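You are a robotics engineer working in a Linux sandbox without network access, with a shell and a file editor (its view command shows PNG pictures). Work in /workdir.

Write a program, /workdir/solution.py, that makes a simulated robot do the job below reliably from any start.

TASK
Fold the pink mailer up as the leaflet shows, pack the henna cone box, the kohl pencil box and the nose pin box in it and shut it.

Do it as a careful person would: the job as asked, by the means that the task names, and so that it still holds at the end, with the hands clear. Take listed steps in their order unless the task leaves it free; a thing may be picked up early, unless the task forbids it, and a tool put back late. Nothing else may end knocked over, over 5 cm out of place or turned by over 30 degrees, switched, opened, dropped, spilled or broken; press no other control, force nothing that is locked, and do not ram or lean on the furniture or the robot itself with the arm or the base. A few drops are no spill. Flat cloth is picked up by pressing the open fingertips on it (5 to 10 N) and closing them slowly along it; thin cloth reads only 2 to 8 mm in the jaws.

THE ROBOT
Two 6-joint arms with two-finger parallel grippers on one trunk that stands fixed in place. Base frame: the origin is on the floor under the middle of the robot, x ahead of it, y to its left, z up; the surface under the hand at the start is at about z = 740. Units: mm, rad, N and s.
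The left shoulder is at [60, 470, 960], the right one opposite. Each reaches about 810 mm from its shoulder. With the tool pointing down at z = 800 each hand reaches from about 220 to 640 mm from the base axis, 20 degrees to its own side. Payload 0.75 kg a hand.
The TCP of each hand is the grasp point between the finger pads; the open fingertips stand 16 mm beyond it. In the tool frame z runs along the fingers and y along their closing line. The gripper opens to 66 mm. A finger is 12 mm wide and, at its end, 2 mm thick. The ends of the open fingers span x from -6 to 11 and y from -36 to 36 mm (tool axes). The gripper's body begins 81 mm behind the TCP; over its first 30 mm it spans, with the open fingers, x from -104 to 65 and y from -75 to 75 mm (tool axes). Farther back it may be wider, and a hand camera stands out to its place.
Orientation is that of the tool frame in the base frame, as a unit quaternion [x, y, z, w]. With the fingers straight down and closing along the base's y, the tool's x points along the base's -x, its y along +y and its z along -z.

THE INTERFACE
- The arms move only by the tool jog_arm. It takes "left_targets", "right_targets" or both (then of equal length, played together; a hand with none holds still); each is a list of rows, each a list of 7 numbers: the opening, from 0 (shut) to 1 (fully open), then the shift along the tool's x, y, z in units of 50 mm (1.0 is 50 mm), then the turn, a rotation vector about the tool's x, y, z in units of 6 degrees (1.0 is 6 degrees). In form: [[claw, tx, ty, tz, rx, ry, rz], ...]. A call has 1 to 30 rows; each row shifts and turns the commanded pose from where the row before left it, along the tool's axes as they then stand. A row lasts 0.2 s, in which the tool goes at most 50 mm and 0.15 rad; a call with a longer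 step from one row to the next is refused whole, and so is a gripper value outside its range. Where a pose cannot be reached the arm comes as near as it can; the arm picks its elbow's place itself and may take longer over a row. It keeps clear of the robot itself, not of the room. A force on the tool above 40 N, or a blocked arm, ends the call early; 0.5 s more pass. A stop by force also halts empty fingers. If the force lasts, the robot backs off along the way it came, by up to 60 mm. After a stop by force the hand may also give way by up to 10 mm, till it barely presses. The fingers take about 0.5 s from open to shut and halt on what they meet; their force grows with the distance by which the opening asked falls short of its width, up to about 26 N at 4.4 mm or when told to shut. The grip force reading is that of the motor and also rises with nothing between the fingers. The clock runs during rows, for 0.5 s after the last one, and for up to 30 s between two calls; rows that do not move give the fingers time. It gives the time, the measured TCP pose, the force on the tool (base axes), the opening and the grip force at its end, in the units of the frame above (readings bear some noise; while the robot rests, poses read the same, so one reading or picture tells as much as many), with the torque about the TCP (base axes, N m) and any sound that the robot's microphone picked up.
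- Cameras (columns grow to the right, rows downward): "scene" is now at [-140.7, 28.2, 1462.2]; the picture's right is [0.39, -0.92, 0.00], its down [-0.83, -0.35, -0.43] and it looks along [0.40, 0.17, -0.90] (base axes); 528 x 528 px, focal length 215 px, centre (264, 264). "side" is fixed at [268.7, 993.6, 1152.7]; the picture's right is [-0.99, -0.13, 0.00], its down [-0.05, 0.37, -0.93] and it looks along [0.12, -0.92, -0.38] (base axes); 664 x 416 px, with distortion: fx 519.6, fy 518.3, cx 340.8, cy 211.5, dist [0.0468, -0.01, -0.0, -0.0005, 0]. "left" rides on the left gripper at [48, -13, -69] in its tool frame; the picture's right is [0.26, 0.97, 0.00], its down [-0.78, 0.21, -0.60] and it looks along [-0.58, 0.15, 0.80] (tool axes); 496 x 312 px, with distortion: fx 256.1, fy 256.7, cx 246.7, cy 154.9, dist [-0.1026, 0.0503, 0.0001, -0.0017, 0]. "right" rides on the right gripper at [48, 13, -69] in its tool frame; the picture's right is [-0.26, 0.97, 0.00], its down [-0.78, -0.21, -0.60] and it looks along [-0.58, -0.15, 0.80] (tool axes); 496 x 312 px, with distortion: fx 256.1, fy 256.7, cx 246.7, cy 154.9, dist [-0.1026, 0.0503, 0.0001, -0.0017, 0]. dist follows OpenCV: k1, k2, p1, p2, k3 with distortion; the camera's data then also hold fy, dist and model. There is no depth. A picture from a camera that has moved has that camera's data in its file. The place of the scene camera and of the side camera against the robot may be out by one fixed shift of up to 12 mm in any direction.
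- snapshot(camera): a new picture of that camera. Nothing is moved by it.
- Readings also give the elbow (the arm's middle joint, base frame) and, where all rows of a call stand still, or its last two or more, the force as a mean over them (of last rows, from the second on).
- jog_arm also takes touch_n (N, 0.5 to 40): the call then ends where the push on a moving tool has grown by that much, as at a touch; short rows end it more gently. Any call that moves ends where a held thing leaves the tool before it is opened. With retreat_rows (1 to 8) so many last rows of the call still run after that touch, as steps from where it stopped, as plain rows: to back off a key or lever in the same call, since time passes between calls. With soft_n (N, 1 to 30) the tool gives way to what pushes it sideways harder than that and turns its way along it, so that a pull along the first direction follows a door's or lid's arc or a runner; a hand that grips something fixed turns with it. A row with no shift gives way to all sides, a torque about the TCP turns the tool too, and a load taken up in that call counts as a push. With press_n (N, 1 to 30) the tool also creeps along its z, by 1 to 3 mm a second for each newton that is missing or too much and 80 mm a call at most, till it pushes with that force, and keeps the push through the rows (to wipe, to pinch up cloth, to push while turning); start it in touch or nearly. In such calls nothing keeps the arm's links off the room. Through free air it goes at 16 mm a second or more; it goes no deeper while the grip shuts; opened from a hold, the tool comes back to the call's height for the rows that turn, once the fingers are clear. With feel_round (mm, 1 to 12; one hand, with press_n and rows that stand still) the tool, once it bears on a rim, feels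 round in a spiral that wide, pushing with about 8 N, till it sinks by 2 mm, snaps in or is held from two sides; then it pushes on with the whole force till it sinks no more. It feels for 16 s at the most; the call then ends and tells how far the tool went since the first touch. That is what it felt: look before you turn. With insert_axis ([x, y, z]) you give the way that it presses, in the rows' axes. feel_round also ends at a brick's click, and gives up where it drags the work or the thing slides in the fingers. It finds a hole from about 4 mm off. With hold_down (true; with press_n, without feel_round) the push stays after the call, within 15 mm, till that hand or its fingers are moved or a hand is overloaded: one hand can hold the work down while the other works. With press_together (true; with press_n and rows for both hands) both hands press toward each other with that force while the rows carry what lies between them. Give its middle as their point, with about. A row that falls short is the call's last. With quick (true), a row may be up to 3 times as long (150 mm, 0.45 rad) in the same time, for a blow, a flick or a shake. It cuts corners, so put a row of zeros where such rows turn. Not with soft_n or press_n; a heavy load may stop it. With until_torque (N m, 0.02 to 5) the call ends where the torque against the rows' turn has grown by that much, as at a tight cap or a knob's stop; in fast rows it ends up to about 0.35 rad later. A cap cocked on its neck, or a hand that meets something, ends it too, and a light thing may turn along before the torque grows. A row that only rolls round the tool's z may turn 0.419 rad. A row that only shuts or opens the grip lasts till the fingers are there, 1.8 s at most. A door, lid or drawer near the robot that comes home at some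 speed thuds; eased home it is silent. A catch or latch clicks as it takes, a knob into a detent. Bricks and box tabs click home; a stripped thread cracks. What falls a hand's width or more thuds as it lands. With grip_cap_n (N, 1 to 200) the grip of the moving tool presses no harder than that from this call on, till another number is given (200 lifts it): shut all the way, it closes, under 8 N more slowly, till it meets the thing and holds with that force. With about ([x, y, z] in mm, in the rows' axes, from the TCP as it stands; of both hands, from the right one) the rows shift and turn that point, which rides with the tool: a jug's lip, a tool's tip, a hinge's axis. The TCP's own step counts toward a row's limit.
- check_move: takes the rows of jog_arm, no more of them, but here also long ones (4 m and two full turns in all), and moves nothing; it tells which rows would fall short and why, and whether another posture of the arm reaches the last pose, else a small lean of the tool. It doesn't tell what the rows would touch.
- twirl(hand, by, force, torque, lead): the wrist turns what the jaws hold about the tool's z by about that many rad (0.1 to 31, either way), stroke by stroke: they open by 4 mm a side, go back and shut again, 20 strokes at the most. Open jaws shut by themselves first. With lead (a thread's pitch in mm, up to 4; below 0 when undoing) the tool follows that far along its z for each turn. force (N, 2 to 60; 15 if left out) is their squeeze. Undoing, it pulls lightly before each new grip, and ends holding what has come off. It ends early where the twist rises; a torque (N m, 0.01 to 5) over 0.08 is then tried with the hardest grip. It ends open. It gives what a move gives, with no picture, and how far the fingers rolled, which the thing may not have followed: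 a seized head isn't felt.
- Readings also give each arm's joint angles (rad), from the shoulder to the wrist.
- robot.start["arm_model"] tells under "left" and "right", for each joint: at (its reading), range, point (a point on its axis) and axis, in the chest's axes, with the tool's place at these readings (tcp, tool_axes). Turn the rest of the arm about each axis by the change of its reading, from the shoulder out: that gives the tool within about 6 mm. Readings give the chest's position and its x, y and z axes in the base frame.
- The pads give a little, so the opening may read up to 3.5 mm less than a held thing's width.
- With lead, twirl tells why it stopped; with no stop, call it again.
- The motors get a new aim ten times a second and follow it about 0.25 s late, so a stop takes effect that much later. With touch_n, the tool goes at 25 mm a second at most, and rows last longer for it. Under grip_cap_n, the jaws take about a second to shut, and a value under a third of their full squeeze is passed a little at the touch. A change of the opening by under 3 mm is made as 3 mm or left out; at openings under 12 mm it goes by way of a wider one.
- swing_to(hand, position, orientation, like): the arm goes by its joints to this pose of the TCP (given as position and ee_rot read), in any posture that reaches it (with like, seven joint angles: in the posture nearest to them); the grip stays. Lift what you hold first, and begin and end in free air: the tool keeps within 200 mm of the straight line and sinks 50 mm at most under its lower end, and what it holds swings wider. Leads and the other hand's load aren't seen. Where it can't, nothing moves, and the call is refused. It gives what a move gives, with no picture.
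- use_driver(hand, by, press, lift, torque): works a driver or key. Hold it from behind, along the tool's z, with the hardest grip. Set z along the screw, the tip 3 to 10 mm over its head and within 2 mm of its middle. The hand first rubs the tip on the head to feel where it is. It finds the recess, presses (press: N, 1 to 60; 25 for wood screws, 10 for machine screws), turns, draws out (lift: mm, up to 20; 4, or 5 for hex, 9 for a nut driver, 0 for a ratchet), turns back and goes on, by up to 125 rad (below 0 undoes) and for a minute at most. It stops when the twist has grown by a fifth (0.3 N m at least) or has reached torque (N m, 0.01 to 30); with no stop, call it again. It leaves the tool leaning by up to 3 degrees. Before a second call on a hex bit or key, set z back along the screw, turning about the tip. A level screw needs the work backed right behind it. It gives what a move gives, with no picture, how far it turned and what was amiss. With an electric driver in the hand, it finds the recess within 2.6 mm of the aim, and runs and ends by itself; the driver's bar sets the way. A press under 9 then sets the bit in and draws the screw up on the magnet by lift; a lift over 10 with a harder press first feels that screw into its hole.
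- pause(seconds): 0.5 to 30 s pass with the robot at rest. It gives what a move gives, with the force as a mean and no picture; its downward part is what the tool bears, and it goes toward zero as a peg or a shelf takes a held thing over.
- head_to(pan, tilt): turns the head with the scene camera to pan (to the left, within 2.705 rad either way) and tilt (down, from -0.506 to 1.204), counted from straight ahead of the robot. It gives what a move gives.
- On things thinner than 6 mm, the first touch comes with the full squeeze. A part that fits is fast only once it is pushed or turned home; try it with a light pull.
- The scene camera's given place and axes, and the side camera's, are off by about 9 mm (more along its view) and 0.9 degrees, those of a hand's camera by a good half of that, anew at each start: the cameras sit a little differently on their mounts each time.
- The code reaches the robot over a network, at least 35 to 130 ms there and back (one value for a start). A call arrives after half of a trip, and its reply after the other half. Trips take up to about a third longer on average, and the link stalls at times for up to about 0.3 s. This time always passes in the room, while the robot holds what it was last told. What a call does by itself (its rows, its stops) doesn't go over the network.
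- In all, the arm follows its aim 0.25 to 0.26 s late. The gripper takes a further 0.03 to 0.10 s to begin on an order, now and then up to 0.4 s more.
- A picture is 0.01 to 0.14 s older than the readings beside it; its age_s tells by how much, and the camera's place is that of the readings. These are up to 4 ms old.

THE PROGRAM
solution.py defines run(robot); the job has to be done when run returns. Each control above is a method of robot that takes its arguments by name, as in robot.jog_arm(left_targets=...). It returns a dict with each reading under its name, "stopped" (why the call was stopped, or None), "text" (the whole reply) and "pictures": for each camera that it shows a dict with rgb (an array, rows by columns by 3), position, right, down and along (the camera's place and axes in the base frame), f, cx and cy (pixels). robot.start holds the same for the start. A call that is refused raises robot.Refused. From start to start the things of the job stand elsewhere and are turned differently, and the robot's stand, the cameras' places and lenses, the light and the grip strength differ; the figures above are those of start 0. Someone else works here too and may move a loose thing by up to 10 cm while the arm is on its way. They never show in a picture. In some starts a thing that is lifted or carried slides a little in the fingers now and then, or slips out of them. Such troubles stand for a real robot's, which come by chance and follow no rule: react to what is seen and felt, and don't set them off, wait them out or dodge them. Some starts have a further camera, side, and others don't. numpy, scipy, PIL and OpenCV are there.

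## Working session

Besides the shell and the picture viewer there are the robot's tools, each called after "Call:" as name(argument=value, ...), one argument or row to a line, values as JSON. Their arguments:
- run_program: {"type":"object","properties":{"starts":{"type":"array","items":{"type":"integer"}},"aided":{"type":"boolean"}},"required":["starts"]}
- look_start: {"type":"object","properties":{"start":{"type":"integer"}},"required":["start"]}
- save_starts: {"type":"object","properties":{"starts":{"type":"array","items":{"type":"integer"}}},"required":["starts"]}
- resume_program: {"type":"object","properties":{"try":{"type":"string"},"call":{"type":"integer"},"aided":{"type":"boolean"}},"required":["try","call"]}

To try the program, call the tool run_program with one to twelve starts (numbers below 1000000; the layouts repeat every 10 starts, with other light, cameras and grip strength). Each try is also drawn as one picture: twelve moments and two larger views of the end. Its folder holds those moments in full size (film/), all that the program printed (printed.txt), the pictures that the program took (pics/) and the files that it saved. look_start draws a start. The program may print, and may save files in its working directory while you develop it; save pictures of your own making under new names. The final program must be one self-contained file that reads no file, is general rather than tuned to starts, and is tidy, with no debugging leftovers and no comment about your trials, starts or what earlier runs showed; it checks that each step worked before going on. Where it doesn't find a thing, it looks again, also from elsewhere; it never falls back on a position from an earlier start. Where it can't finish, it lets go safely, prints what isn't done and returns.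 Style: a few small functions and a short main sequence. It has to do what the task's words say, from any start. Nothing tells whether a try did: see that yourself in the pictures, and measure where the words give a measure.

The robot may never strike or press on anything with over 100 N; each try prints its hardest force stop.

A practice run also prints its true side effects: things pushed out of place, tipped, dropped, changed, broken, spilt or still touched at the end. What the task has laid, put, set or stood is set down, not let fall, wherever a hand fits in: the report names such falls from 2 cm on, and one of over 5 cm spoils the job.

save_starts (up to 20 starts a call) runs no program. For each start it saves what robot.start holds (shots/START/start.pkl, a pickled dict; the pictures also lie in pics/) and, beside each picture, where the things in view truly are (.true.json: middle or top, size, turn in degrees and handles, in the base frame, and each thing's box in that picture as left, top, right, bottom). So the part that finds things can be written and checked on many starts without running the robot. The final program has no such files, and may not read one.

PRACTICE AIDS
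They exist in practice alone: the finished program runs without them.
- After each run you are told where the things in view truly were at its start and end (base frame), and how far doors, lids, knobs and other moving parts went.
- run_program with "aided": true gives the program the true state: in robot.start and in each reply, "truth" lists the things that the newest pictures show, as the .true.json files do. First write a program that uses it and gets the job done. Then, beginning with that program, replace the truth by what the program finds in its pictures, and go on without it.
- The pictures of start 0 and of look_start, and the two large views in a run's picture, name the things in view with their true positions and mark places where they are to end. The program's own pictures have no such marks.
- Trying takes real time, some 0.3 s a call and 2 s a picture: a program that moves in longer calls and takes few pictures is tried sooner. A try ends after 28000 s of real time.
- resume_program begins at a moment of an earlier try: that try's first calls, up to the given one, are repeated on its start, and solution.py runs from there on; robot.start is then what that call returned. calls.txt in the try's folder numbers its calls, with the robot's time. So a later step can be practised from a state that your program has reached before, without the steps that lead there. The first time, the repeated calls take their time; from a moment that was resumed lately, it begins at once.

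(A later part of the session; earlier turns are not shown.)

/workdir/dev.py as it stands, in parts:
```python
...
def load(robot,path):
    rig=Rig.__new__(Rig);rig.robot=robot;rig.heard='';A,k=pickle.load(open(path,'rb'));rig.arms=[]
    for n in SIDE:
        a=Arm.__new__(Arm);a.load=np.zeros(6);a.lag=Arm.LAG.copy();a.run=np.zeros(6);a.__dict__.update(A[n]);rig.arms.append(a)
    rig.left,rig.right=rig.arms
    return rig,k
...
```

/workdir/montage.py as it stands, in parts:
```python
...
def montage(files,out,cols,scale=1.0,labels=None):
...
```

```bash
cd /workdir && cat job.py && cat dev.py && cat solution.py && cat mk.py show.py
```

```text
from core import *

HOME = flat(370, 15, 0)
SIZES = {'henna cone box': (125, 40, 18), 'kohl pencil box': (130, 28, 16), 'nose pin box': (55, 45, 18)}


def above(T, height):
    return frame(p=(0, 0, height)) @ T


def lean(degrees, towards):
    """The way the fingers point when the hand leans by so much towards that compass direction."""
    return -turn((0, 0, 1), towards) @ turn((0, 1, 0), degrees)[:, 2]


def grasps(size):
    """Fingertip frames and widths for taking a box, in its own frame, the most upright first."""
    ways = [(0, size[1]), (180, size[1])] + [(90, size[0]), (270, size[0])] * (size[0] < JAW - 8)
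    for along, across in sorted(itertools.product(range(-48, 49, 12), (0, -7, 7)), key=lambda t: abs(t[0]) + 4 * abs(t[1])):
        for yaw, width in ways:
            R = turn((0, 0, 1), yaw) @ turn((1, 0, 0), across) @ turn((0, 1, 0), along) @ hand((0, 0, 0))[:3, :3]
            yield frame(R, (0, 0, 4 + 5 * np.sin(np.radians(abs(along))) + width / 2 * np.sin(np.radians(abs(across)))) + 5 * R[:, 2] * [1, 1, 0]), width


def within_reach(arm, tip, rise=60):
    q = arm.solve(above(tip, rise), arm.zero, anew=True)
    return q is not None and abs(q[5]) < 2.6 and q[4] > 0.25 and arm.solve(tip, q) is not None


def shift(rig, arm, size, box, places):
    for grasp, width in grasps(size):
        good = [p for p in places if within_reach(arm, p @ grasp)] if within_reach(arm, box @ grasp) else []
        if good:
            break
    else:
        raise Failed('a box is out of reach')
    take, put = box @ grasp, good[0] @ grasp
    rig.grip({arm: min(JAW, width + 20)}, rows=1, grip_cap_n=200)
    rig.swing({arm: above(take, 85)})
    rig.move({arm: [above(take, 25), take]}, pace=12)
    rig.grip({arm: 0}, rows=3, grip_cap_n=7)
    print('grip', arm.gap, width, grasp[:3, 2])
    rig.move({arm: [above(take, 85)]}, pace=15)
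    rig.swing({arm: above(put, 85)})
    rig.move({arm: [above(put, 10), put]}, pace=8)
    rig.grip({arm: min(JAW, width + 16)}, rows=3, grip_cap_n=200)
    rig.move({arm: [above(put, 85)]})


def drag(rig, arm, blank, goal):
    s = arm.side
    press = lambda w: hand((0, 30 * s, w), lean(30, 90 * s), (0, -s, 0))
    rig.grip({arm: JAW}, rows=1)
    rig.swing({arm: blank @ press(70)})
    rig.move({arm: [blank @ press(12)]}, exact=True)
    way = [between(blank, goal, t) @ press(6) for t in np.linspace(0, 1, 12)]
    rig.move({arm: [way[0], arm.pressing(way[0], (0, 0, -12))]}, pace=3, free=False)
    print('press', arm.force)
    rig.move({arm: [arm.pressing(tip, (0, 0, -12)) for tip in way]}, pace=8, free=False)
    print('dragged', arm.force, carry(np.linalg.inv(goal), arm.tip()[:3, 3]))
    rig.move({arm: [goal @ press(20)]}, pace=5, free=False)
    rig.move({arm: [goal @ press(70)]})


# ---------------------------------------------------------------- folding

def by_finger(tip, side, gap=JAW):
    """The hand's frame that puts the finger on that side where the tip frame has the middle."""
    return tip @ frame(p=(0, -np.sign(tip[:3, 1] @ side) * gap / 2, 0))


def crease(u, v, towards):
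    """A frame on a crease, with its y pointing out along the panel in that compass direction."""
    return flat(u, v, towards - 90, 0)


def polar(r, degrees, behind=0):
    """A place in a crease's frame, r along the raised panel and so far behind its middle."""
    return carry(frame(turn((1, 0, 0), degrees), (0, 0, CARD / 2)), (0, r, -behind))


def upright(p, camera, tilt=5.5, gap=JAW, back=0):
    """The hand astride a crease, with its outer fingertip at p; it leans outwards by tilt, and to its camera's side by back."""
    tip = hand(p, lean(tilt, 90), (camera, 0, 0)) @ frame(turn((0, -1, 0), back))
    return by_finger(tip, (0, 1, 0), gap)


def posed(p, tilt, towards, roll=0):
    """The hand leaning by tilt towards a compass direction; unrolled, its camera is on its lower side."""
    R = turn((0, 0, 1), towards) @ turn((0, 1, 0), tilt) @ np.diag([1, -1, -1]) @ turn((0, 0, 1), roll)
    return frame(R, p)


def path(keys, steps):
    """Rows of numbers, with so many more filled in between each and the next."""
    keys = np.array(keys, float)
    return [a + (b - a) * k / steps for a, b in zip(keys, keys[1:]) for k in range(steps)] + [keys[-1]]


def pin(rig, arm, tip, force=24, retreat=90, gap=JAW):
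    rig.grip({arm: gap}, rows=1)
    rig.swing({arm: above(tip, retreat)})
    rig.move({arm: [above(tip, 10)]}, exact=True)
    rig.move({arm: [above(tip, 4), arm.pressing(above(tip, 4), (0, 0, -force))]}, pace=3, free=False)
    arm.pinned = tip
    print('pin', arm.force, arm.tip()[:3, 3] - tip[:3, 3])


def unpin(rig, arm, height=110):
    rig.move({arm: [above(arm.pinned, 14)]}, pace=5, free=False)
    rig.move({arm: [above(arm.pinned, height)]})


def lift_edge(rig, arm, M, r, camera, squeeze, last):
    """Press one finger's pad against the edge of a lying panel and raise it; tells if it is still there."""
    def at(v, w):
        return M @ upright((0, v, w), camera)
    rig.grip({arm: JAW}, rows=2, grip_cap_n=200)
    rig.swing({arm: at(r + 3, 75)})
    rig.move({arm: [at(r + 3, 9)]})
    for w in (1, 0, -1, -2):
        rig.move({arm: [at(r + 3, w)]}, pace=2, free=False)
        if arm.force[2] > 4.5:
            break
    rig.grip({arm: 0}, rows=3, grip_cap_n=squeeze)
    rig.move({arm: [at(r + 3, 2)]}, pace=1.5, free=False)
    gaps = [arm.gap]
    for a in range(9, last + 1, 9):
        rig.move({arm: [at(*polar(r, a + k)[1:] + (16 - 2 * squeeze, 0.5)) for k in (-6, -3, 0)]}, pace=1.5 + a / 30, free=False)
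        gaps.append(arm.gap)
        if arm.gap < 6:
            break
    rig.grip({arm: 0}, rows=3)
    print('lift', w, gaps, arm.gap, arm.force)
    return arm.gap > 0.5


def stand_up(rig, arm, place, r, camera, squeezes=(5, 5, 6, 7)):
    """Stand up the flat panel at this crease of the blank, and leave it between the fingers.

    A first, short lift leaves the panel's edge clear of the table, which gives the finger a sure hold."""
    lift_edge(rig, arm, rig.locate() @ place, r, camera, squeezes[0], 27)
    for squeeze in squeezes[1:]:
        M = rig.locate() @ place
        if lift_edge(rig, arm, M, r, camera, squeeze, 54):
            return rig.move({arm: [(M @ upright((0, 2, 0.7 * r), camera, gap=28), 28)]}, pace=6, free=False)
    raise Failed('a panel could not be lifted')


def fold_arc(M, r, camera, last, tilt, gap=28):
    def at(a, r):
        return M @ upright(polar(r, a, 2), camera, np.interp(a, (90, 145), (5.5, tilt)), gap)
    there = [at(a, r) for a in (*range(90, last - 5, 15), last)]
    return there, there[-2::-1] + [at(70, r), at(60, r + 35)]


def fold_over(rig, arm, M, r, camera, last, tilt=5.5):
    """Push the panel that stands between the fingers over, and hold it till the crease has set."""
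    there, back = fold_arc(M, r, camera, last, tilt)
    rig.push(arm, there, settle=1)
    rig.robot.pause(seconds=4)
    rig.peek('over')
    rig.move({arm: back + [above(back[-1], 30)]}, pace=12, free=False)


def base_pin(s, v=30):
    return posed((50, s * v, 3), 40, 80 * s, 180)


def fold_front(rig):
    L, R = rig.arms
    pin(rig, R, rig.locate() @ base_pin(-1), 26)
    place = crease(-56.5, 20, 180)
    stand_up(rig, L, place, 63.1, -1, (7, 6, 8, 7))
    fold_over(rig, L, rig.locate() @ place, 43, -1, 146)
    unpin(rig, R, 20)


def behind_ear(s, a, r=42, w=14):
    """The shut hand just behind a front ear that is bent in by the angle a."""
    p = carry(folded(('front ear', s), {'front': 84, ('front ear', s): a}), (-56.5 - w, s * (94.9 + r), -0.5))
    return posed(p, 45, np.interp(a, (-10, 70), (100, 70)) * s, -90 * s)


def fold_front_ear(rig, arm):
    B, s = rig.locate(), arm.side
    rig.grip({arm: 0}, rows=1)
    start = B @ frame(p=(-8, 0, 0)) @ behind_ear(s, -35)
    rig.swing({arm: above(start, 100)})
    rig.move({arm: [start, B @ behind_ear(s, -35)]})
    rig.move({arm: [B @ behind_ear(s, a) for a in range(-15, 80, 15)]}, pace=10, free=False)
    for aa in ((90, 105), (120, 130), (136, 140)):
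        rig.push(arm, [B @ behind_ear(s, a) for a in aa])
        rig.peek('ear', names='front Lfe Rfe')
    rig.robot.pause(seconds=4)
    rig.peek('over')
    rig.move({arm: [B @ behind_ear(s, a) for a in (120, 100, 80, 60)] + [above(B @ behind_ear(s, 50), 90)]}, pace=12, free=False)


def fold_back_ear(rig, arm):
    place = crease(84, 94.9 * arm.side, 90 * arm.side)
    stand_up(rig, arm, place, 52.8, -arm.side)
    fold_over(rig, arm, rig.locate() @ place, 40, -arm.side, 154, 20)


def ears(rig, arm, other):
    pin(rig, other, rig.locate() @ posed((50, 45 * other.side, 3), 25, 60 * other.side, 180), retreat=110)
    fold_front_ear(rig, arm)
    rig.peek('front ear')
    fold_back_ear(rig, arm)
    rig.swing({arm: park(rig, arm)})
    unpin(rig, other)


def nudge_front(rig, arm):
    B = rig.locate()

    def at(a):
        return B @ posed(carry(folded('front', {'front': a}), (-56.5 - 48, 60, -1)), 25, 180, 0)
    rig.grip({arm: 0}, rows=1)
    rig.swing({arm: above(at(60), 80)})
    rig.move({arm: [at(60)]})
    rig.push(arm, [at(a) for a in (75, 85, 93)], pace=5, settle=1)
    rig.robot.pause(seconds=4)
    rig.move({arm: [at(65), above(at(60), 80)]}, pace=8, free=False)


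def on_inner(s, outer, inner, x):
    """The distance from the middle and the height of a place on the inner wall, x from its hinge."""
    angles = {('outer', s): outer, ('top', s): inner / 2, ('inner', s): inner / 2}
    return carry(folded(('inner', s), angles), (0, s * (168 + x), -1))[1:] * (s, 1)


def astride(s, v, w, tilt=0, gap=0, u=0, back=0):
    """The hand across a side wall, its inner fingertip v from the middle at the height w.

    It leans outwards by tilt and towards the robot by back; a gap below 0 places the outer fingertip."""
    tip = hand((u, s * v, w), lean(tilt, 90 * s)) @ frame(turn((0, -1, 0), back))
    return tip @ frame(p=(0, s * gap / 2, 0))


def crease_side(rig, arm):
    s = arm.side
    stand_up(rig, arm, crease(0, 164.5 * s, 90 * s), 65.7, -s, (5, 5, 6, 7))
    B = rig.locate()
    held = [B @ astride(s, 98.3 + 66 * np.cos(a), 30 + 66 * np.sin(a)) for a in np.radians(range(0, 91, 15))]
    rig.move({arm: held[:1]}, pace=5, free=False)
    rig.grip({arm: 0}, rows=3, grip_cap_n=12)
    rig.push(arm, held[1:], pace=6)

    def at(outer, inner, tilt, x=42):
        return B @ astride(s, *on_inner(s, outer, inner, x), tilt, -28)
    rig.move({arm: [(at(90, 5, 3, 28), 28)]}, pace=4, free=False)
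    rig.push(arm, [at(90, *k) for k in ((20, 10, 32), (40, 20, 37), (60, 30), (82, 40), (105, 30), (125, 20))], pace=6)
    rig.robot.pause(seconds=4)
    rig.peek('over')
    rig.move({arm: [at(85, 110, 25), at(70, 95, 30), at(55, 80, 30), at(45, 70, 30)]}, pace=8, free=False)
    rig.move({arm: [above(arm.tip(arm.goal), 50)]})


def on_handle(a):
    """The right hand's hold on the right back ear, with the back wall at the angle a."""
    return posed(carry(folded('back', {'back': a}), (101, -94.9, 34)), np.interp(a, (66, 100), (3, 43)), 180, 180)


def middle_pin():
    return posed((6, 25, 3), 15, 180, 180)


def raise_back(rig):
    L, R = rig.arms
    pin(rig, L, rig.locate() @ middle_pin(), retreat=120)
    B = rig.locate()
    rig.grip({R: 40}, rows=1, grip_cap_n=200)
    rig.swing({R: above(B @ on_handle(0), 70)})
    rig.move({R: [B @ on_handle(0)]}, pace=15)
    rig.grip({R: 0}, rows=3, grip_cap_n=12)
    rig.peek('handle')
    for aa in ((10, 20, 30), (40, 50, 60), (66, 66)):
        rig.push(R, [B @ on_handle(a) for a in aa], pace=6, stride=3)
        rig.peek('raise')
    rig.grip({R: 0}, rows=3, grip_cap_n=200)
    rig.move({R: [R.pressing(B @ on_handle(66), (0, 0, -14))]}, pace=3, free=False)
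    unpin(rig, L, 75)
    rig.move({L: [B @ frame(p=(0, 25, 140)) @ middle_pin()]})
    rig.swing({L: park(rig, L)})
    rig.peek('alone')
    for aa in ((75, 83), (92,), (100,)):
        rig.move({R: [R.pressing(B @ on_handle(a), (0, 0, -14)) for a in aa]}, pace=5, free=False)
        rig.peek('raise')


def let_go(rig, arm, height=70):
    rig.bear(arm, (0, 0, 0))
    rig.grip({arm: 30}, rows=3, grip_cap_n=200)
    rig.move({arm: [above(arm.tip(), height)]}, pace=10)


def close_keys(s):
    keys = [(147, 84, 212, 10), (111, 93, 176, 10), (70, 88, 132, 18), (58, 77, 104, 25), (57, 68, 100, 18),
            (59, 52, 100, 8), (65, 39, 100, 2), (75, 33, 100, 0), (89, 31, 100, 0)]
    gaps = [(v, w, tilt, min(JAW, (outer - v) / np.cos(np.radians(tilt)))) for v, w, outer, tilt in path(keys, 2)]
    return [(astride(s, v, w, tilt, gap, -11, 30), gap) for v, w, tilt, gap in gaps]


def close_side(rig, arm):
    B = rig.locate()
    keys = [(B @ tip, gap) for tip, gap in close_keys(arm.side)]
    rig.grip({arm: JAW}, rows=1, grip_cap_n=200)
    rig.swing({arm: above(keys[0][0], 45)})
    rig.move({arm: keys[:1]})
    for k in range(1, len(keys), 2):
        rig.push(arm, keys[k:k + 2], pace=5, stride=1)
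        if k > 10: rig.peek(f'close{k + 1}', names='Lo Lt Li Ro Rt Ri front back Lfe Lbe Rfe Rbe'.replace('LR'[arm.side > 0], 'x'))
    rig.grip({arm: 0}, rows=4)


def on_lid(a, r=92, v=-45):
    """The shut right hand against the inside of the lid, which is bent back by the angle a."""
    p = carry(folded('lid', {'back': 90, 'lid': -a}), (119.6 + r, v, CARD + 2))
    return posed(p, np.interp(a, (0, 80), (44, 25)), np.interp(a, (0, 80), (-165, -135)), 0)


def bend_lid_back(rig):
    B, R = rig.locate(), rig.right
    let_go(rig, R)
    rig.grip({R: 0}, rows=1)
    rig.swing({R: B @ frame(p=(-15, 0, 0)) @ on_lid(-12)})
    rig.move({R: [B @ on_lid(a) for a in range(-10, 101, 10)]}, pace=12, free=False)
    rig.robot.pause(seconds=4)
    rig.peek('over')
    rig.move({R: [B @ on_lid(a) for a in range(90, 29, -10)]}, pace=15, free=False)


def across_top(s, v, w):
    """The shut hand lying across the top of a side wall, from inside."""
    return posed((15, s * v, w), 65, -90 * s, -90 * s)


def press_top(rig, arm, other):
    B, s = rig.locate(), other.side
    rig.grip({arm: 0}, rows=1, grip_cap_n=200)
    rig.swing({arm: B @ across_top(s, 20, 150)})
    rig.move({arm: [B @ across_top(s, 60, 84), B @ across_top(s, 101, 80)]}, pace=10, exact=True)
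    rig.move({arm: [B @ across_top(s, 101, 68)]}, pace=3, free=False)
    rig.heard = ''
    rig.grip({other: 0}, rows=2, grip_cap_n=10)
    rig.bear(other, (0, 0, -18))
    for force in (20, 28, 34, 40, 45, 50):
        rig.bear(arm, (0, 0, -force))
        rig.peek(f'press{force}', names='Lo Lt Li Ro Rt Ri front back'.replace('LR'[s > 0], 'x'))
        if rig.heard or arm.force[2] > 35:
            break
    print(rig.heard)
    rig.move({arm: [B @ across_top(s, 101, 80)]}, pace=3, free=False)
    rig.move({arm: [B @ across_top(s, 20, 150)]})


def hold_side(rig, arm):
    """Pinch a finished side wall and press it down on the table."""
    tip = rig.locate() @ astride(arm.side, 95, 36, u=-11, back=30)
    rig.grip({arm: 34}, rows=1, grip_cap_n=200)
    rig.swing({arm: above(tip, 70)})
    rig.move({arm: [above(tip, 40), tip]}, pace=12)
    rig.grip({arm: 0}, rows=3)
    rig.bear(arm, (0, 0, -14))


def round_wing(s, a, r=14):
    """The hand with a wing between its fingers, which is bent by the angle a."""
    out = polar(1, a) - polar(0, a)
    return crease(176, 86.9 * s, 90 * s) @ hand(polar(r, a), -out - (0.6 * s, 0, 0), (-s, 0, 0))


def wing_keys(s):
    """Frames and openings, on the flat blank, that squeeze a raised wing over from the side."""
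    keys = [(75, 25, 8, 46), (30, 25, 6, 46), (14, 33, 3, 48), (0, 37, 0, 48), (-16, 36, 0, 42), (-34, 33, 0, 35),
            (-56, 25, 0, 25)]
    M = crease(186, 86.9 * s, 90 * s)
    return [(M @ by_finger(hand((0, y, z), lean(90 - tilt, 90), (-s, 0, 0)), (0, 0, 1), gap), gap)
            for y, z, tilt, gap in keys]


def fold_wing(rig, arm):
    s = arm.side
    lid = rig.locate() @ folded('lid', rig.A)
    rig.grip({arm: 44}, rows=1, grip_cap_n=200)
    rig.swing({arm: above(lid @ round_wing(s, 0, 80), 70)})
    rig.move({arm: [lid @ round_wing(s, 0, 80), lid @ round_wing(s, 0)]}, pace=15)
    rig.grip({arm: 8}, rows=3)
    for aa in ((15, 30), (45, 60), (75, 90, 105)):
        rig.move({arm: [lid @ round_wing(s, a) for a in aa]}, pace=8, free=False)
    rig.robot.pause(seconds=2)
    rig.move({arm: [(lid @ round_wing(s, a), 22) for a in (90, 70, 50)] + [lid @ round_wing(s, 50, 75)]}, pace=12, free=False)
    rig.peek('turned', names='lid back Lw Rw')
    keys = [(lid @ tip, gap) for tip, gap in wing_keys(s)]
    rig.move({arm: [(lid @ round_wing(s, 15, 90), 46), keys[0]]})
    for key in keys[1:]:
        rig.move({arm: [key]}, pace=6, free=False)
    rig.peek('wing', names='lid back Lw Rw')
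    rig.robot.pause(seconds=4)
    off = [lid @ frame(p=(0, v * s, 18)) @ wing_keys(s)[-1][0] for v in (0, 95)]
    rig.move({arm: [(off[0], JAW)]}, pace=6, free=False)
    rig.move({arm: [off[1], above(off[1], 80)]}, pace=15)


def on_wall_top(s):
    """The open hand with both fingertips on the top of a side wall, from outside."""
    return posed((0, 94 * s, 69), 71, 90 * s)


def behind_lid(a):
    """The shut left hand behind the lid's edge, with the lid at the angle a."""
    p = carry(folded('lid', {'back': 90, 'lid': a}), (119.6 + 88, 62, np.interp(a, (0, 70), (-10, -4))))
    return posed(p, np.interp(a, (-20, 70), (78, 45)), 90, 0)


def raise_lid(rig):
    L, R = rig.arms
    pin(rig, R, rig.locate() @ on_wall_top(-1), 28, 50)
    B = rig.locate()
    rig.grip({L: 0}, rows=1)
    first = B @ behind_lid(-64)
    rig.swing({L: above(first, 60) @ frame(p=(0, 0, -70))})
    rig.move({L: [first @ frame(p=(0, 0, -60)), first]}, pace=20)
    rig.move({L: [B @ behind_lid(a) for a in (*range(-50, 1, 10), 5)]}, pace=10, free=False)
    rig.move({L: [B @ behind_lid(-15), B @ frame(p=(0, 60, 40)) @ behind_lid(-15)]}, pace=15, free=False)


def round_flap(lid, flap, skew, r=8):
    """The left hand with the flap between its fingers, from its free edge and by skew from the left."""
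    tip = hand((229.2 + r, -15, CARD / 2), turn((0, 0, 1), skew) @ (-1, 0, 0), (0, 1, 0))
    return folded('flap', {'back': 90, 'lid': lid, 'flap': flap}) @ tip


CREASE_KEYS = [(-8, 0, 35), (-12, 25, 22), (-20, 55, 16), (-32, 88, 16), (-45, 122, 16)]


def crease_flap(rig):
    B, L = rig.locate(), rig.left
    rig.grip({L: 50}, rows=1)
    first = B @ round_flap(*CREASE_KEYS[0])
    rig.swing({L: first @ frame(p=(0, 0, -95))})
    rig.move({L: [first]}, pace=15)
    rig.grip({L: 7}, rows=3)
    for a, key in zip(CREASE_KEYS, CREASE_KEYS[1:]):
        rig.push(L, [B @ round_flap(*k) for k in path([a, key], 2)[1:]], pace=8, stride=1)
        rig.peek(f'crease{key[1]}', names='lid flap')
    rig.robot.pause(seconds=4)
    rig.move({L: [B @ round_flap(-22, 102, 16), B @ round_flap(0, 82, 16), (B @ round_flap(0, 68, 16), 28)]}, pace=10, free=False)
    rig.move({L: [B @ round_flap(0, 68, 16, 68)]}, pace=12, free=False)


def set_lid(rig):
    B, L = rig.locate(), rig.left
    rig.grip({L: 0}, rows=1)
    first = B @ behind_lid(-36)
    rig.move({L: [frame(p=(0, 130, 0)) @ L.tip(L.goal)]})
    rig.swing({L: first @ frame(p=(0, 0, -75))})
    rig.move({L: [first]}, pace=20)
    rig.move({L: [B @ behind_lid(a) for a in range(-30, 71, 10)]}, pace=10, free=False)
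    rig.push(L, [B @ behind_lid(a) for a in (78, 86)], pace=5, stride=1, settle=1)
    rig.robot.pause(seconds=4)
    rig.peek('set', names='lid flap')
    rig.move({L: [B @ behind_lid(a) for a in range(70, 19, -10)]}, pace=15, free=False)


def spanning(rear, front):
    """The left hand's frame and opening with its fingertips at these places."""
    across = unit(rear - front)
    tip = hand((rear + front) / 2, np.cross((0, 1, 0), across), (0, 1, 0)) @ frame(turn((0, -1, 0), 15))
    return tip @ frame(p=(0, 0, -1)), np.linalg.norm(rear - front)


def over_lid(lid, flap=None):
    """One fingertip on the lid; the other on the flap, or else clear of the front wall."""
    angles = {'back': 90, 'lid': lid, 'flap': flap or 0}
    rear = carry(folded('lid', angles), (229.2 - 33, -25, -0.5))
    return spanning(rear, carry(folded('flap', angles), (229.2 + 33, -25, 0)) if flap else rear - (61, 0, 12))


TUCK_KEYS = [(48, 60), (52, 80), (53, 96), (54, 110), (62, 111), (71, 108)]


def tuck_flap(rig):
    B, L = rig.locate(), rig.left

    def at(*angles):
        tip, gap = over_lid(*angles)
        return B @ tip, gap
    rig.grip({L: at(*TUCK_KEYS[0])[1]}, rows=1)
    rig.move({L: [above(L.tip(L.goal), 25)]})
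    rig.swing({L: above(at(*TUCK_KEYS[0])[0], 55)})
    rig.move({L: [at(*TUCK_KEYS[0])]}, pace=10)
    for a, key in zip(TUCK_KEYS, TUCK_KEYS[1:]):
        rig.push(L, [at(*k) for k in path([a, key], 2)[1:]], pace=4, stride=1)
        rig.peek(f'flap{key[0]}_{key[1]}', names='lid flap')
    for a in (72, 80, 86, 90, 92):
        rig.push(L, [at(a)], pace=4)
        rig.peek(f'lid{a}', names='lid flap front back')
    rig.bear(L, (0, 0, -14))
    rig.peek('borne', names='lid flap Lw Rw front back')
    print(rig.heard)
    rig.robot.pause(seconds=4)
    rig.move({L: [at(80)]}, pace=5, free=False)
    rig.move({L: [above(at(80)[0], 70)]})
from core import *
import pickle
np.set_printoptions(precision=1,suppress=True,linewidth=200)
SHORT={'left':'L','right':'R','front':'F','back':'B','ear':'e','wall':'','outer':'o','inner':'i','top':'t','lid':'lid','wing':'w','tuck':'','flap':'flap'}
N=[0]
def state(rig,tag='',cams=('side',),show=True):
    T={};N[0]+=1
    for c in cams:
        r=rig.robot.snapshot(camera=c)
        for t in r.get('truth',[]): T[t['name']]=t
        cv2.imwrite(f's{N[0]:03d}_{tag}_{c}.jpg',r['pictures'][c]['rgb'][:,:,::-1])
    A={''.join(SHORT[w] for w in n.split()[2:]):round(t['now']) for n,t in T.items() if 'now' in t and n.startswith('pink')}
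    m=T.get('pink mailer',{})
    if show: print(N[0],tag,m.get('centre'),m.get('yaw'),m.get('tilt'),{k:v for k,v in sorted(A.items()) if v},'zero:',','.join(k for k,v in sorted(A.items()) if not v))
    return A,T
def where(rig,B,arm): return carry(np.linalg.inv(B),arm.tip()[:3,3])
def save(rig,**k):
    pickle.dump(({a.name:{n:v for n,v in a.__dict__.items()} for a in rig.arms},k),open('state.pkl','wb'))
def load(robot,path):
    rig=Rig.__new__(Rig);rig.robot=robot;rig.heard='';A,k=pickle.load(open(path,'rb'));rig.arms=[]
    for n in SIDE:
        a=Arm.__new__(Arm);a.load=np.zeros(6);a.lag=Arm.LAG.copy();a.run=np.zeros(6);a.__dict__.update(A[n]);rig.arms.append(a)
    rig.left,rig.right=rig.arms
    return rig,k
def at(B,p,point=(0,0,-1),camera=(-1,0,0),finger=0,gap=JAW):
    T=B@hand(p,point,camera)
    return T@frame(p=(0,-finger*gap/2,0))
def ftip(B,arm,finger=0): return carry(np.linalg.inv(B)@arm.tip(),(0,finger*arm.gap/2,0))
def ang(rig,names,cam='side'):
    r=rig.robot.snapshot(camera=cam)
    A={''.join(SHORT[w] for w in t['name'].split()[2:]):t['now'] for t in r.get('truth',[]) if 'now' in t and t['name'].startswith('pink')}
    return ' '.join(f'{n}={A.get(n)}' for n in names.split())
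def tilt(deg,az):
    """pointing direction: deg from vertical towards azimuth az (deg from +u)"""
    return (np.sin(np.radians(deg))*np.cos(np.radians(az)),np.sin(np.radians(deg))*np.sin(np.radians(az)),-np.cos(np.radians(deg)))

TN={'front wall':'front','back wall':'back','lid':'lid','lid tuck flap':'flap','tuck flap':'flap'}
for w,s_ in (('left',1),('right',-1)):
    TN.update({f'{w} outer wall':('outer',s_),f'{w} wall top':('top',s_),f'{w} inner wall':('inner',s_),f'{w} front ear':('front ear',s_),f'{w} back ear':('back ear',s_),f'{w} lid wing':('wing',s_)})
def short(n): return n if isinstance(n,str) else 'LR'[n[1]<0]+''.join(w[0] for w in n[0].split())
def truth(rig,cams=('side',),tag=None):
    T={}
    for c in cams:
        r=rig.robot.snapshot(camera=c)
        for t in r.get('truth',[]): T[t['name']]=t
        if tag and c==cams[0]: N[0]+=1;cv2.imwrite(f's{N[0]:03d}_{tag}_{c}.jpg',r['pictures'][c]['rgb'][:,:,::-1])
    A={TN[n[12:]]:t['now'] for n,t in T.items() if 'now' in t and n.startswith('pink')}
    P,Q=[],[]
    for n,t in T.items():
        if 'now' in t and n.startswith('pink'):
            k=TN[n[12:]];par,piv,ax,out=PANELS[k]
            if par=='base': P.append((*piv,1.5));Q.append(t['pivot'])
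    m=T.get('pink mailer');B=None
    if m: P.append((0,0,1.5));Q.append(m['centre'])
    for n,t in T.items():
        if 'now' in t and n.startswith('pink'):
            k=TN[n[12:]];par,piv,ax,out=PANELS[k]
            if par!='base' and par in A and (PANELS[par][0]=='base' or PANELS[par][0] in A):
                pv={'wing':(172.5,piv[1]),'front ear':(-88.7,piv[1]),'back ear':(88.7,piv[1])}.get(k[0],piv)
                if k[0] not in ('wing','front ear','back ear'): P.append(carry(folded(par,A),(*pv,1.5)));Q.append(t['pivot'])
    if len(P)>=2 or m:
        P=np.array(P);Q=np.array(Q);f=least_squares(lambda x:np.r_[(carry(flat(*x),P)-Q)[:,:2].ravel(),(x[2]-m['yaw']-90) if m else 0],[*Q.mean(0)[:2],0]);B=flat(*f.x)
    rig.A,rig.T=A,T
    return B,A
def fmt(A,names=None): return ' '.join(f'{short(k)}={v:.0f}' for k,v in A.items() if (abs(v)>=0.6 if names is None else short(k) in names.split()))
def pose(B): return None if B is None else np.array([*B[:2,3],np.degrees(np.arctan2(B[1,0],B[0,0]))])

LOG=[]
_play=Rig.play
def _logged(self,rows,**o):
    _play(self,rows,**o)
    for a in rows: LOG.append((a.name,a.command.copy(),a.q.copy(),a.goal.copy(),a.sense.copy(),a.force.copy(),np.array(self.reply[a.name+'_wrist_torque']),a.forward(a.q)[1]))
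    pickle.dump(LOG,open('log.pkl','wb'))
Rig.play=_logged

def peek(rig,tag,cams=('side','scene'),names=None):
    B,A=truth(rig,cams,tag);print(f'[{N[0]}]',tag,pose(B),fmt(A,names),'F',*[a.force.round().astype(int) for a in rig.arms],'gap',*[round(a.gap) for a in rig.arms]);return B
Rig.peek=peek

def locate(rig):
    B,A=truth(rig,('side','scene'));return rig.D@B
Rig.locate=locate
def mark(rig,tag):
    B=rig.peek('== '+tag);c=rig.robot.pause(seconds=0.5)['clock']
    pickle.dump(({a.name:dict(a.__dict__) for a in rig.arms},dict(B=rig.D@B,D=rig.D,clock=c)),open(f'state_{tag}.pkl','wb'))
Rig.mark=mark
def resume(robot,run,tag=None):
    import glob
    rig,k=load(robot,glob.glob(f'/workdir/runs/{run}*')[0]+(f'/state_{tag}.pkl' if tag else '/state.pkl'));rig.D=k['D'];return rig
def steps(rig,*fs):
    try:
        for f in fs: f(rig);rig.mark(f.__name__)
    except (Failed,rig.robot.Refused) as e:
        import traceback;print('FAILED',str(e)[:200],[f'{t.name}:{t.lineno}' for t in traceback.extract_tb(e.__traceback__)][1:4]);rig.peek('failed')
    finally: save(rig,B=rig.locate(),D=rig.D)
import sys; sys.path.insert(0,'/workdir')
from dev import *
from job import *
def run(robot):
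    rig=resume(robot,'064','set_lid');L,R=rig.arms
    def done(rig):
        unpin(rig,R);rig.swing({a:park(rig,a) for a in rig.arms});rig.robot.pause(seconds=10)
    steps(rig,tuck_flap,done)
import sys,glob,pickle
d=sorted(glob.glob('runs/*'))[-1] if len(sys.argv)<2 else glob.glob(f'runs/{sys.argv[1]}*')[0]
C=[l.split() for l in open(d+'/calls.txt') if l[:1].isdigit()]
for f in glob.glob(d+'/state_*.pkl'):
    c=pickle.load(open(f,'rb'))[1]['clock'];print(d,f.split('state_')[1][:-4],[l[0] for l in C if l[3]=='pause' and abs(float(l[1])-c)<0.11][-1:])
import sys,glob
from montage import montage
d=sorted(glob.glob('runs/*'))[-1] if len(sys.argv)<2 or sys.argv[1]=='-' else glob.glob(f'runs/{sys.argv[1]}*')[0]
pat=sys.argv[2] if len(sys.argv)>2 else 's*'
f=sorted(glob.glob(f'{d}/{pat}.jpg'))
cols=int(sys.argv[3]) if len(sys.argv)>3 else 3
montage(f,'v/a.png',cols,float(sys.argv[4]) if len(sys.argv)>4 else 0.8);print(d,len(f))
```

```bash
cd /workdir; ls runs; ls runs/065_start16 | head -50; ls shots/0 shots/0/pics; cat shots/0/pics/*scene*.true.json | head -120
```

```text
 CREASE MODEL: constant yield moment (~0.28 Nm/165mm), spring-back 0.36*max+7.5; fingertip outside mu~0.5. Flap couple crease OK (061 crease_flap=753, rest 66). Tuck needs lid pre-set (shut it with flap outside, hold 4 s).
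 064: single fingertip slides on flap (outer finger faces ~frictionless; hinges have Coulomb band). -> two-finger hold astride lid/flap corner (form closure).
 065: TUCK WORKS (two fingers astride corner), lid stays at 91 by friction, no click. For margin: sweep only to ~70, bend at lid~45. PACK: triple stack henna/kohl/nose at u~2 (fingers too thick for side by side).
002_start0
003_start0
004_start16
004_start3
005_start16
006_start16
007_start16
008_start16
009_start16
010_start16
011_start16
012_start16
013_start16
014_start16
015_start16
016_start16
017_start16
018_start16
019_start16
020_start16
021_start16
022_start10
022_start16
023_start16
024_start16
025_start16
026_start16
027_start16
028_start16
029_start16
030_start16
031_start16
032_start16
033_start16
034_start16
035_start16
036_start16
037_start16
038_start16
039_start16
040_start16
041_start16
042_start16
043_start16
044_start16
045_start16
046_start16
047_start16
048_start16
049_start16
050_start16
051_start16
052_start16
053_start16
054_start16
055_start16
056_start16
057_start16
058_start16
059_start16
060_start16
061_start16
062_start16
063_start16
064_start16
065_start16
calls.txt
film
film.png
log.pkl
pics
printed.txt
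s001_flap52_80_side.jpg
s002_flap53_96_side.jpg
s003_flap54_110_side.jpg
s004_flap62_111_side.jpg
s005_flap71_108_side.jpg
s006_lid72_side.jpg
s007_lid80_side.jpg
s008_lid86_side.jpg
s009_lid90_side.jpg
s010_lid92_side.jpg
s011_borne_side.jpg
s012_== tuck_flap_side.jpg
s013_== done_side.jpg
solution.py
state.pkl
state_done.pkl
state_tuck_flap.pkl
shots/0:
pics
start.pkl

shots/0/pics:
000_left.json
000_left.png
000_left.true.json
000_right.json
000_right.png
000_right.true.json
000_scene.json
000_scene.png
000_scene.true.json
000_side.json
000_side.png
000_side.true.json
{"time_s": 0.0, "things": [{"name": "pink mailer", "centre": [354.0, 168.0, 741.0], "size": [196.0, 113.0, 3.0], "yaw": -71.0, "tilt": 0, "foot_top_z": [740.0, 743.0], "box": [248, 212, 300, 240]}, {"name": "henna cone box", "centre": [318.0, 473.0, 749.0], "size": [125.0, 40.0, 18.0], "yaw": 151.0, "tilt": 0, "foot_top_z": [740.0, 758.0], "box": [184, 194, 217, 218]}, {"name": "pink mailer inside", "top": [357.0, 169.0, 743.0], "size": [152.0, 86.0], "yaw": -71.0}, {"name": "kohl pencil box", "centre": [429.0, -138.0, 748.0], "size": [130.0, 28.0, 16.0], "yaw": -61.0, "tilt": 0, "foot_top_z": [740.0, 756.0], "box": [339, 231, 376, 241]}, {"name": "nose pin box", "centre": [543.0, -104.0, 749.0], "size": [55.0, 45.0, 18.0], "yaw": -55.0, "tilt": 0, "foot_top_z": [740.0, 758.0], "box": [346, 205, 364, 218]}, {"name": "pink mailer right inner wall", "centre": [417.0, -21.0, 741.0], "handles": [[425.0, -43.0, 741.0]], "moves": "turns", "axis": [-0.95, -0.32, 0.0], "pivot": [407.0, 9.0, 741.0], "now": 0.0, "shut_open": [90.0, 0.0], "box": [318, 217, 335, 241]}, {"name": "pink mailer right wall top", "centre": [406.0, 12.0, 741.0], "moves": "turns", "axis": [-0.95, -0.32, 0.0], "pivot": [405.0, 15.0, 741.0],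 "now": 0.0, "shut_open": [90.0, 0.0], "box": [316, 217, 319, 240]}, {"name": "pink mailer right front ear", "centre": [310.0, 27.0, 741.0], "handles": [[320.0, 10.0, 741.0]], "moves": "turns", "axis": [-0.95, -0.32, 0.0], "pivot": [300.0, 50.0, 741.0], "now": -0.0, "shut_open": [90.0, 0.0], "box": [299, 240, 313, 254]}, {"name": "pink mailer right outer wall", "centre": [395.0, 45.0, 741.0], "moves": "turns", "axis": [-0.95, -0.32, 0.0], "pivot": [385.0, 75.0, 741.0], "now": -0.0, "shut_open": [90.0, 0.0], "box": [300, 215, 317, 241]}, {"name": "pink mailer right back ear", "centre": [474.0, 82.0, 741.0], "handles": [[477.0, 63.0, 741.0]], "moves": "turns", "axis": [-0.95, -0.32, 0.0], "pivot": [468.0, 107.0, 741.0], "now": 0.0, "shut_open": [90.0, 0.0], "box": [299, 203, 312, 216]}, {"name": "pink mailer front wall", "centre": [270.0, 140.0, 741.0], "moves": "turns", "axis": [-0.32, 0.95, 0.0], "pivot": [300.0, 150.0, 741.0], "now": 0.0, "shut_open": [90.0, 0.0], "box": [248, 236, 299, 254]}, {"name": "pink mailer left back ear", "centre": [397.0, 310.0, 741.0], "handles": [[387.0, 327.0, 741.0]], "moves": "turns", "axis": [0.95, 0.32, 0.0], "pivot": [407.0, 286.0, 741.0], "now": 0.0, "shut_open": [90.0, 0.0], "box": [239, 200, 253, 212]}, {"name": "pink mailer left lid wing", "centre": [484.0, 329.0, 741.0], "handles": [[487.0, 354.0, 741.0]], "moves": "turns", "axis": [0.95, 0.32, 0.0], "pivot": [489.0, 306.0, 741.0], "now": 0.0, "shut_open": [90.0, 0.0], "box": [244, 182, 257, 200]}, {"name": "pink mailer left inner wall", "centre": [290.0, 357.0, 741.0], "handles": [[282.0, 379.0, 741.0]], "moves": "turns", "axis": [0.95, 0.32, 0.0], "pivot": [300.0, 327.0, 741.0], "now": 0.0, "shut_open": [90.0, 0.0], "box": [214, 211, 234, 234]}, {"name": "pink mailer back wall",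 "centre": [437.0, 196.0, 741.0], "moves": "turns", "axis": [0.32, -0.95, 0.0], "pivot": [407.0, 186.0, 741.0], "now": -0.0, "shut_open": [90.0, 0.0], "box": [252, 200, 299, 215]}, {"name": "pink mailer left wall top", "centre": [301.0, 324.0, 741.0], "moves": "turns", "axis": [0.95, 0.32, 0.0], "pivot": [302.0, 321.0, 741.0], "now": 0.0, "shut_open": [90.0, 0.0], "box": [230, 211, 235, 234]}]}
```

```bash
cd /workdir && cat montage.py clear.py; python -c "
import json,glob
for s in range(20):
    for c in ('left','right'):
        t=json.load(open(f'shots/{s}/pics/000_{c}.true.json'))['things']
        print(s,c,[x['name'][:4] for x in t if x['name'].endswith('box')],end=' | ')
    print()
"; python -c "
from montage import montage
montage(['shots/0/pics/000_right.png','shots/2/pics/000_right.png','shots/6/pics/000_left.png','shots/9/pics/000_right.png','shots/12/pics/000_left.png','shots/14/pics/000_right.png'],'v/a.png',3,1.0)"
```

```text
import sys,cv2,numpy as np
def montage(files,out,cols,scale=1.0,labels=None):
    ims=[cv2.imread(f) if isinstance(f,str) else f for f in files]
    ims=[cv2.resize(i,None,fx=scale,fy=scale,interpolation=cv2.INTER_CUBIC if scale>1 else cv2.INTER_AREA) for i in ims]
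    h=max(i.shape[0] for i in ims); w=max(i.shape[1] for i in ims)
    rows=(len(ims)+cols-1)//cols
    M=np.zeros((rows*h,cols*w,3),np.uint8)
    for k,i in enumerate(ims):
        r,c=divmod(k,cols); M[r*h:r*h+i.shape[0],c*w:c*w+i.shape[1]]=i
        lab=labels[k] if labels else (files[k].split('/')[-1] if isinstance(files[k],str) else str(k))
        cv2.putText(M,lab,(c*w+3,r*h+14),0,0.45,(0,0,0),3);cv2.putText(M,lab,(c*w+3,r*h+14),0,0.45,(0,255,255),1)
    cv2.imwrite(out,M)
if __name__=='__main__':
    montage(sys.argv[4:],sys.argv[1],int(sys.argv[2]),float(sys.argv[3]))
from dev import *
from scipy.spatial import cKDTree
def _box(x,y,z,n=6):
    g=[np.linspace(a,b,max(2,int(abs(b-a)/n)+1)) for a,b in (x,y,z)]
    P=np.stack(np.meshgrid(*g,indexing='ij'),-1);m=np.zeros(P.shape[:3],bool);m[[0,-1]]=m[:,[0,-1]]=m[:,:,[0,-1]]=True
    return P[m]
import functools
@functools.cache
def hand_points(gap,side=1):
    out={}
    for s,n in ((1,'+'),(-1,'-')):
        f=[]
        for d in np.r_[0:70:2.5]:
            for x in np.linspace(-4.6-0.358*min(d,62),5+0.208*min(d,62),3+int(d/8)):
                for y in (0,1+0.41*min(d,58)): f.append((x,s*(gap/2+y),-d))
        f=np.array(f);out['tip'+n]=f[f[:,2]>-9];out['fin'+n]=np.r_[f[f[:,2]<=-9],_box((-22,18),(s*gap/2,s*(gap/2+25)),(-88,-70))]
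    out['rail']=_box((-22,16),(-76,76),(-113,-89))
    out['cam']=_box((20,61),(-13*side-12,-13*side+12),(-110,-87))
    out['d405']=_box((-119,-25),(-22,22),(-155,-112),9)
    out['body']=_box((-32,22),(-22,22),(-235,-113),9)
    return out
def panel_dist(P,name,A):
    T=folded(name,A);Q=carry(np.linalg.inv(T),P);poly=np.array(PANELS[name][3],float)
    a,b=poly,np.roll(poly,-1,0);d=b-a
    t=np.clip(((Q[:,None,:2]-a)*d).sum(2)/(d*d).sum(1),0,1);e=np.linalg.norm(Q[:,None,:2]-a-t[...,None]*d,axis=2).min(1)
    cr=d[:,0]*(Q[:,None,1]-a[:,1])-d[:,1]*(Q[:,None,0]-a[:,0]);ins=(cr>=0).all(1)|(cr<=0).all(1)
    return np.hypot(np.where(ins,0,e),np.maximum(np.abs(Q[:,2]-1.5)-1.5,0))
from job import *
_st=pickle.load(open('/workdir/shots/16/start.pkl','rb'))
ARMS={1:Arm('left',_st),-1:Arm('right',_st)}
W={1:1,-1:1}
def check(hands,A,B=HOME,skip=(),lim=10,q={}):
    """hands: {side:(tip frame in base, gap)} -> {what:clearance}"""
    out={};pts={}
    for s,(T,gap) in hands.items():
        n='LR'[s<0];arm=ARMS[s];hp={k:carry(T,v) for k,v in hand_points(gap,s).items()};pts[s]=np.concatenate(list(hp.values()))
        j=arm.solve(T,q[s]) if q.get(s) is not None else arm.solve(T,arm.zero,anew=W[s])
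        if j is None: out[n+' IK']=-99
        else:
            if q.get(s) is not None and np.abs(j-q[s]).max()>0.6: out[n+' jump']=-np.abs(j-q[s]).max()
            if abs(j[4])<0.2: out[n+' sing']=abs(j[4])
        q[s]=j
        for k,P in hp.items():
            Q=carry(np.linalg.inv(B),P)
            if k[:3] not in('tip','fin'): out[f'{n}{k}/table']=Q[:,2].min()
            elif Q[:,2].min()<0: out[f'{n}{k}/table']=Q[:,2].min()
            out[f'{n}{k}/plate']=np.hypot(np.maximum(P[:,0]-165,0),np.maximum(P[:,2]-835,0)).min()-12
            for name in PANELS:
                if np.linalg.norm(Q.mean(0)-carry(folded(name,A),(*np.mean(PANELS[name][3],0),0)))>210: continue
                key=f'{n}{k}/{short(name)}'
                if not any(x in key for x in skip): out[key]=panel_dist(Q,name,A).min()
    if len(pts)==2: out['hands']=cKDTree(pts[1]).query(pts[-1])[0].min()-25
    return {k:v for k,v in out.items() if v<lim}
def sweep(states,skip=(),lim=8,B=HOME):
    worst={};q={}
    for lab,hands,A in states:
        for k,v in check(hands,A,B,skip,lim,q).items(): worst.setdefault(k,[]).append((v,str(lab)))
    print('; '.join(f'{k} {min(v)[0]:.0f}@{min(v)[1]}[{v[0][1]}..{v[-1][1]}]' for k,v in sorted(worst.items(),key=lambda kv:min(kv[1])[0])) or 'clear',{s:None if j is None else j.round(1).tolist() for s,j in q.items()})

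def best(make,grid,A,skip=(),n=4,B=HOME,cap=25):
    res=[]
    for g in itertools.product(*grid):
        c=check(make(*g),A,B,skip,cap,{});k=min(c,key=c.get) if c else '';res.append((round(min(c.values(),default=cap),1),g,k))
    res.sort(key=lambda r:-r[0]);return ' | '.join(f'{r[0]} {r[1]} {r[2]}' for r in res[:n])
0 left ['henn', 'kohl', 'nose'] | 0 right ['henn', 'kohl', 'nose'] | 
1 left ['henn', 'kohl', 'nose'] | 1 right ['henn', 'kohl', 'nose'] | 
2 left ['henn', 'kohl', 'nose'] | 2 right ['henn', 'kohl', 'nose'] | 
3 left ['henn', 'kohl', 'nose'] | 3 right ['henn', 'kohl', 'nose'] | 
4 left ['henn', 'kohl', 'nose'] | 4 right ['henn', 'kohl', 'nose'] | 
5 left ['henn', 'kohl', 'nose'] | 5 right ['henn', 'kohl', 'nose'] | 
6 left ['henn', 'kohl', 'nose'] | 6 right ['henn', 'kohl', 'nose'] | 
7 left ['henn', 'kohl', 'nose'] | 7 right ['henn', 'kohl', 'nose'] | 
8 left ['henn', 'kohl', 'nose'] | 8 right ['henn', 'kohl', 'nose'] | 
9 left ['henn', 'kohl', 'nose'] | 9 right ['henn', 'kohl', 'nose'] | 
10 left ['henn', 'kohl', 'nose'] | 10 right ['henn', 'kohl', 'nose'] | 
11 left ['henn', 'kohl', 'nose'] | 11 right ['henn', 'kohl', 'nose'] | 
12 left ['henn', 'kohl', 'nose'] | 12 right ['henn', 'kohl', 'nose'] | 
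13 left ['henn', 'kohl', 'nose'] | 13 right ['henn', 'kohl', 'nose'] | 
14 left ['henn', 'kohl', 'nose'] | 14 right ['henn', 'kohl', 'nose'] | 
15 left ['henn', 'kohl', 'nose'] | 15 right ['henn', 'kohl', 'nose'] | 
16 left ['henn', 'kohl', 'nose'] | 16 right ['henn', 'kohl', 'nose'] | 
17 left ['henn', 'kohl', 'nose'] | 17 right ['henn', 'kohl', 'nose'] | 
18 left ['henn', 'kohl', 'nose'] | 18 right ['henn', 'kohl', 'nose'] | 
19 left ['henn', 'kohl', 'nose'] | 19 right ['henn', 'kohl', 'nose'] | 
```

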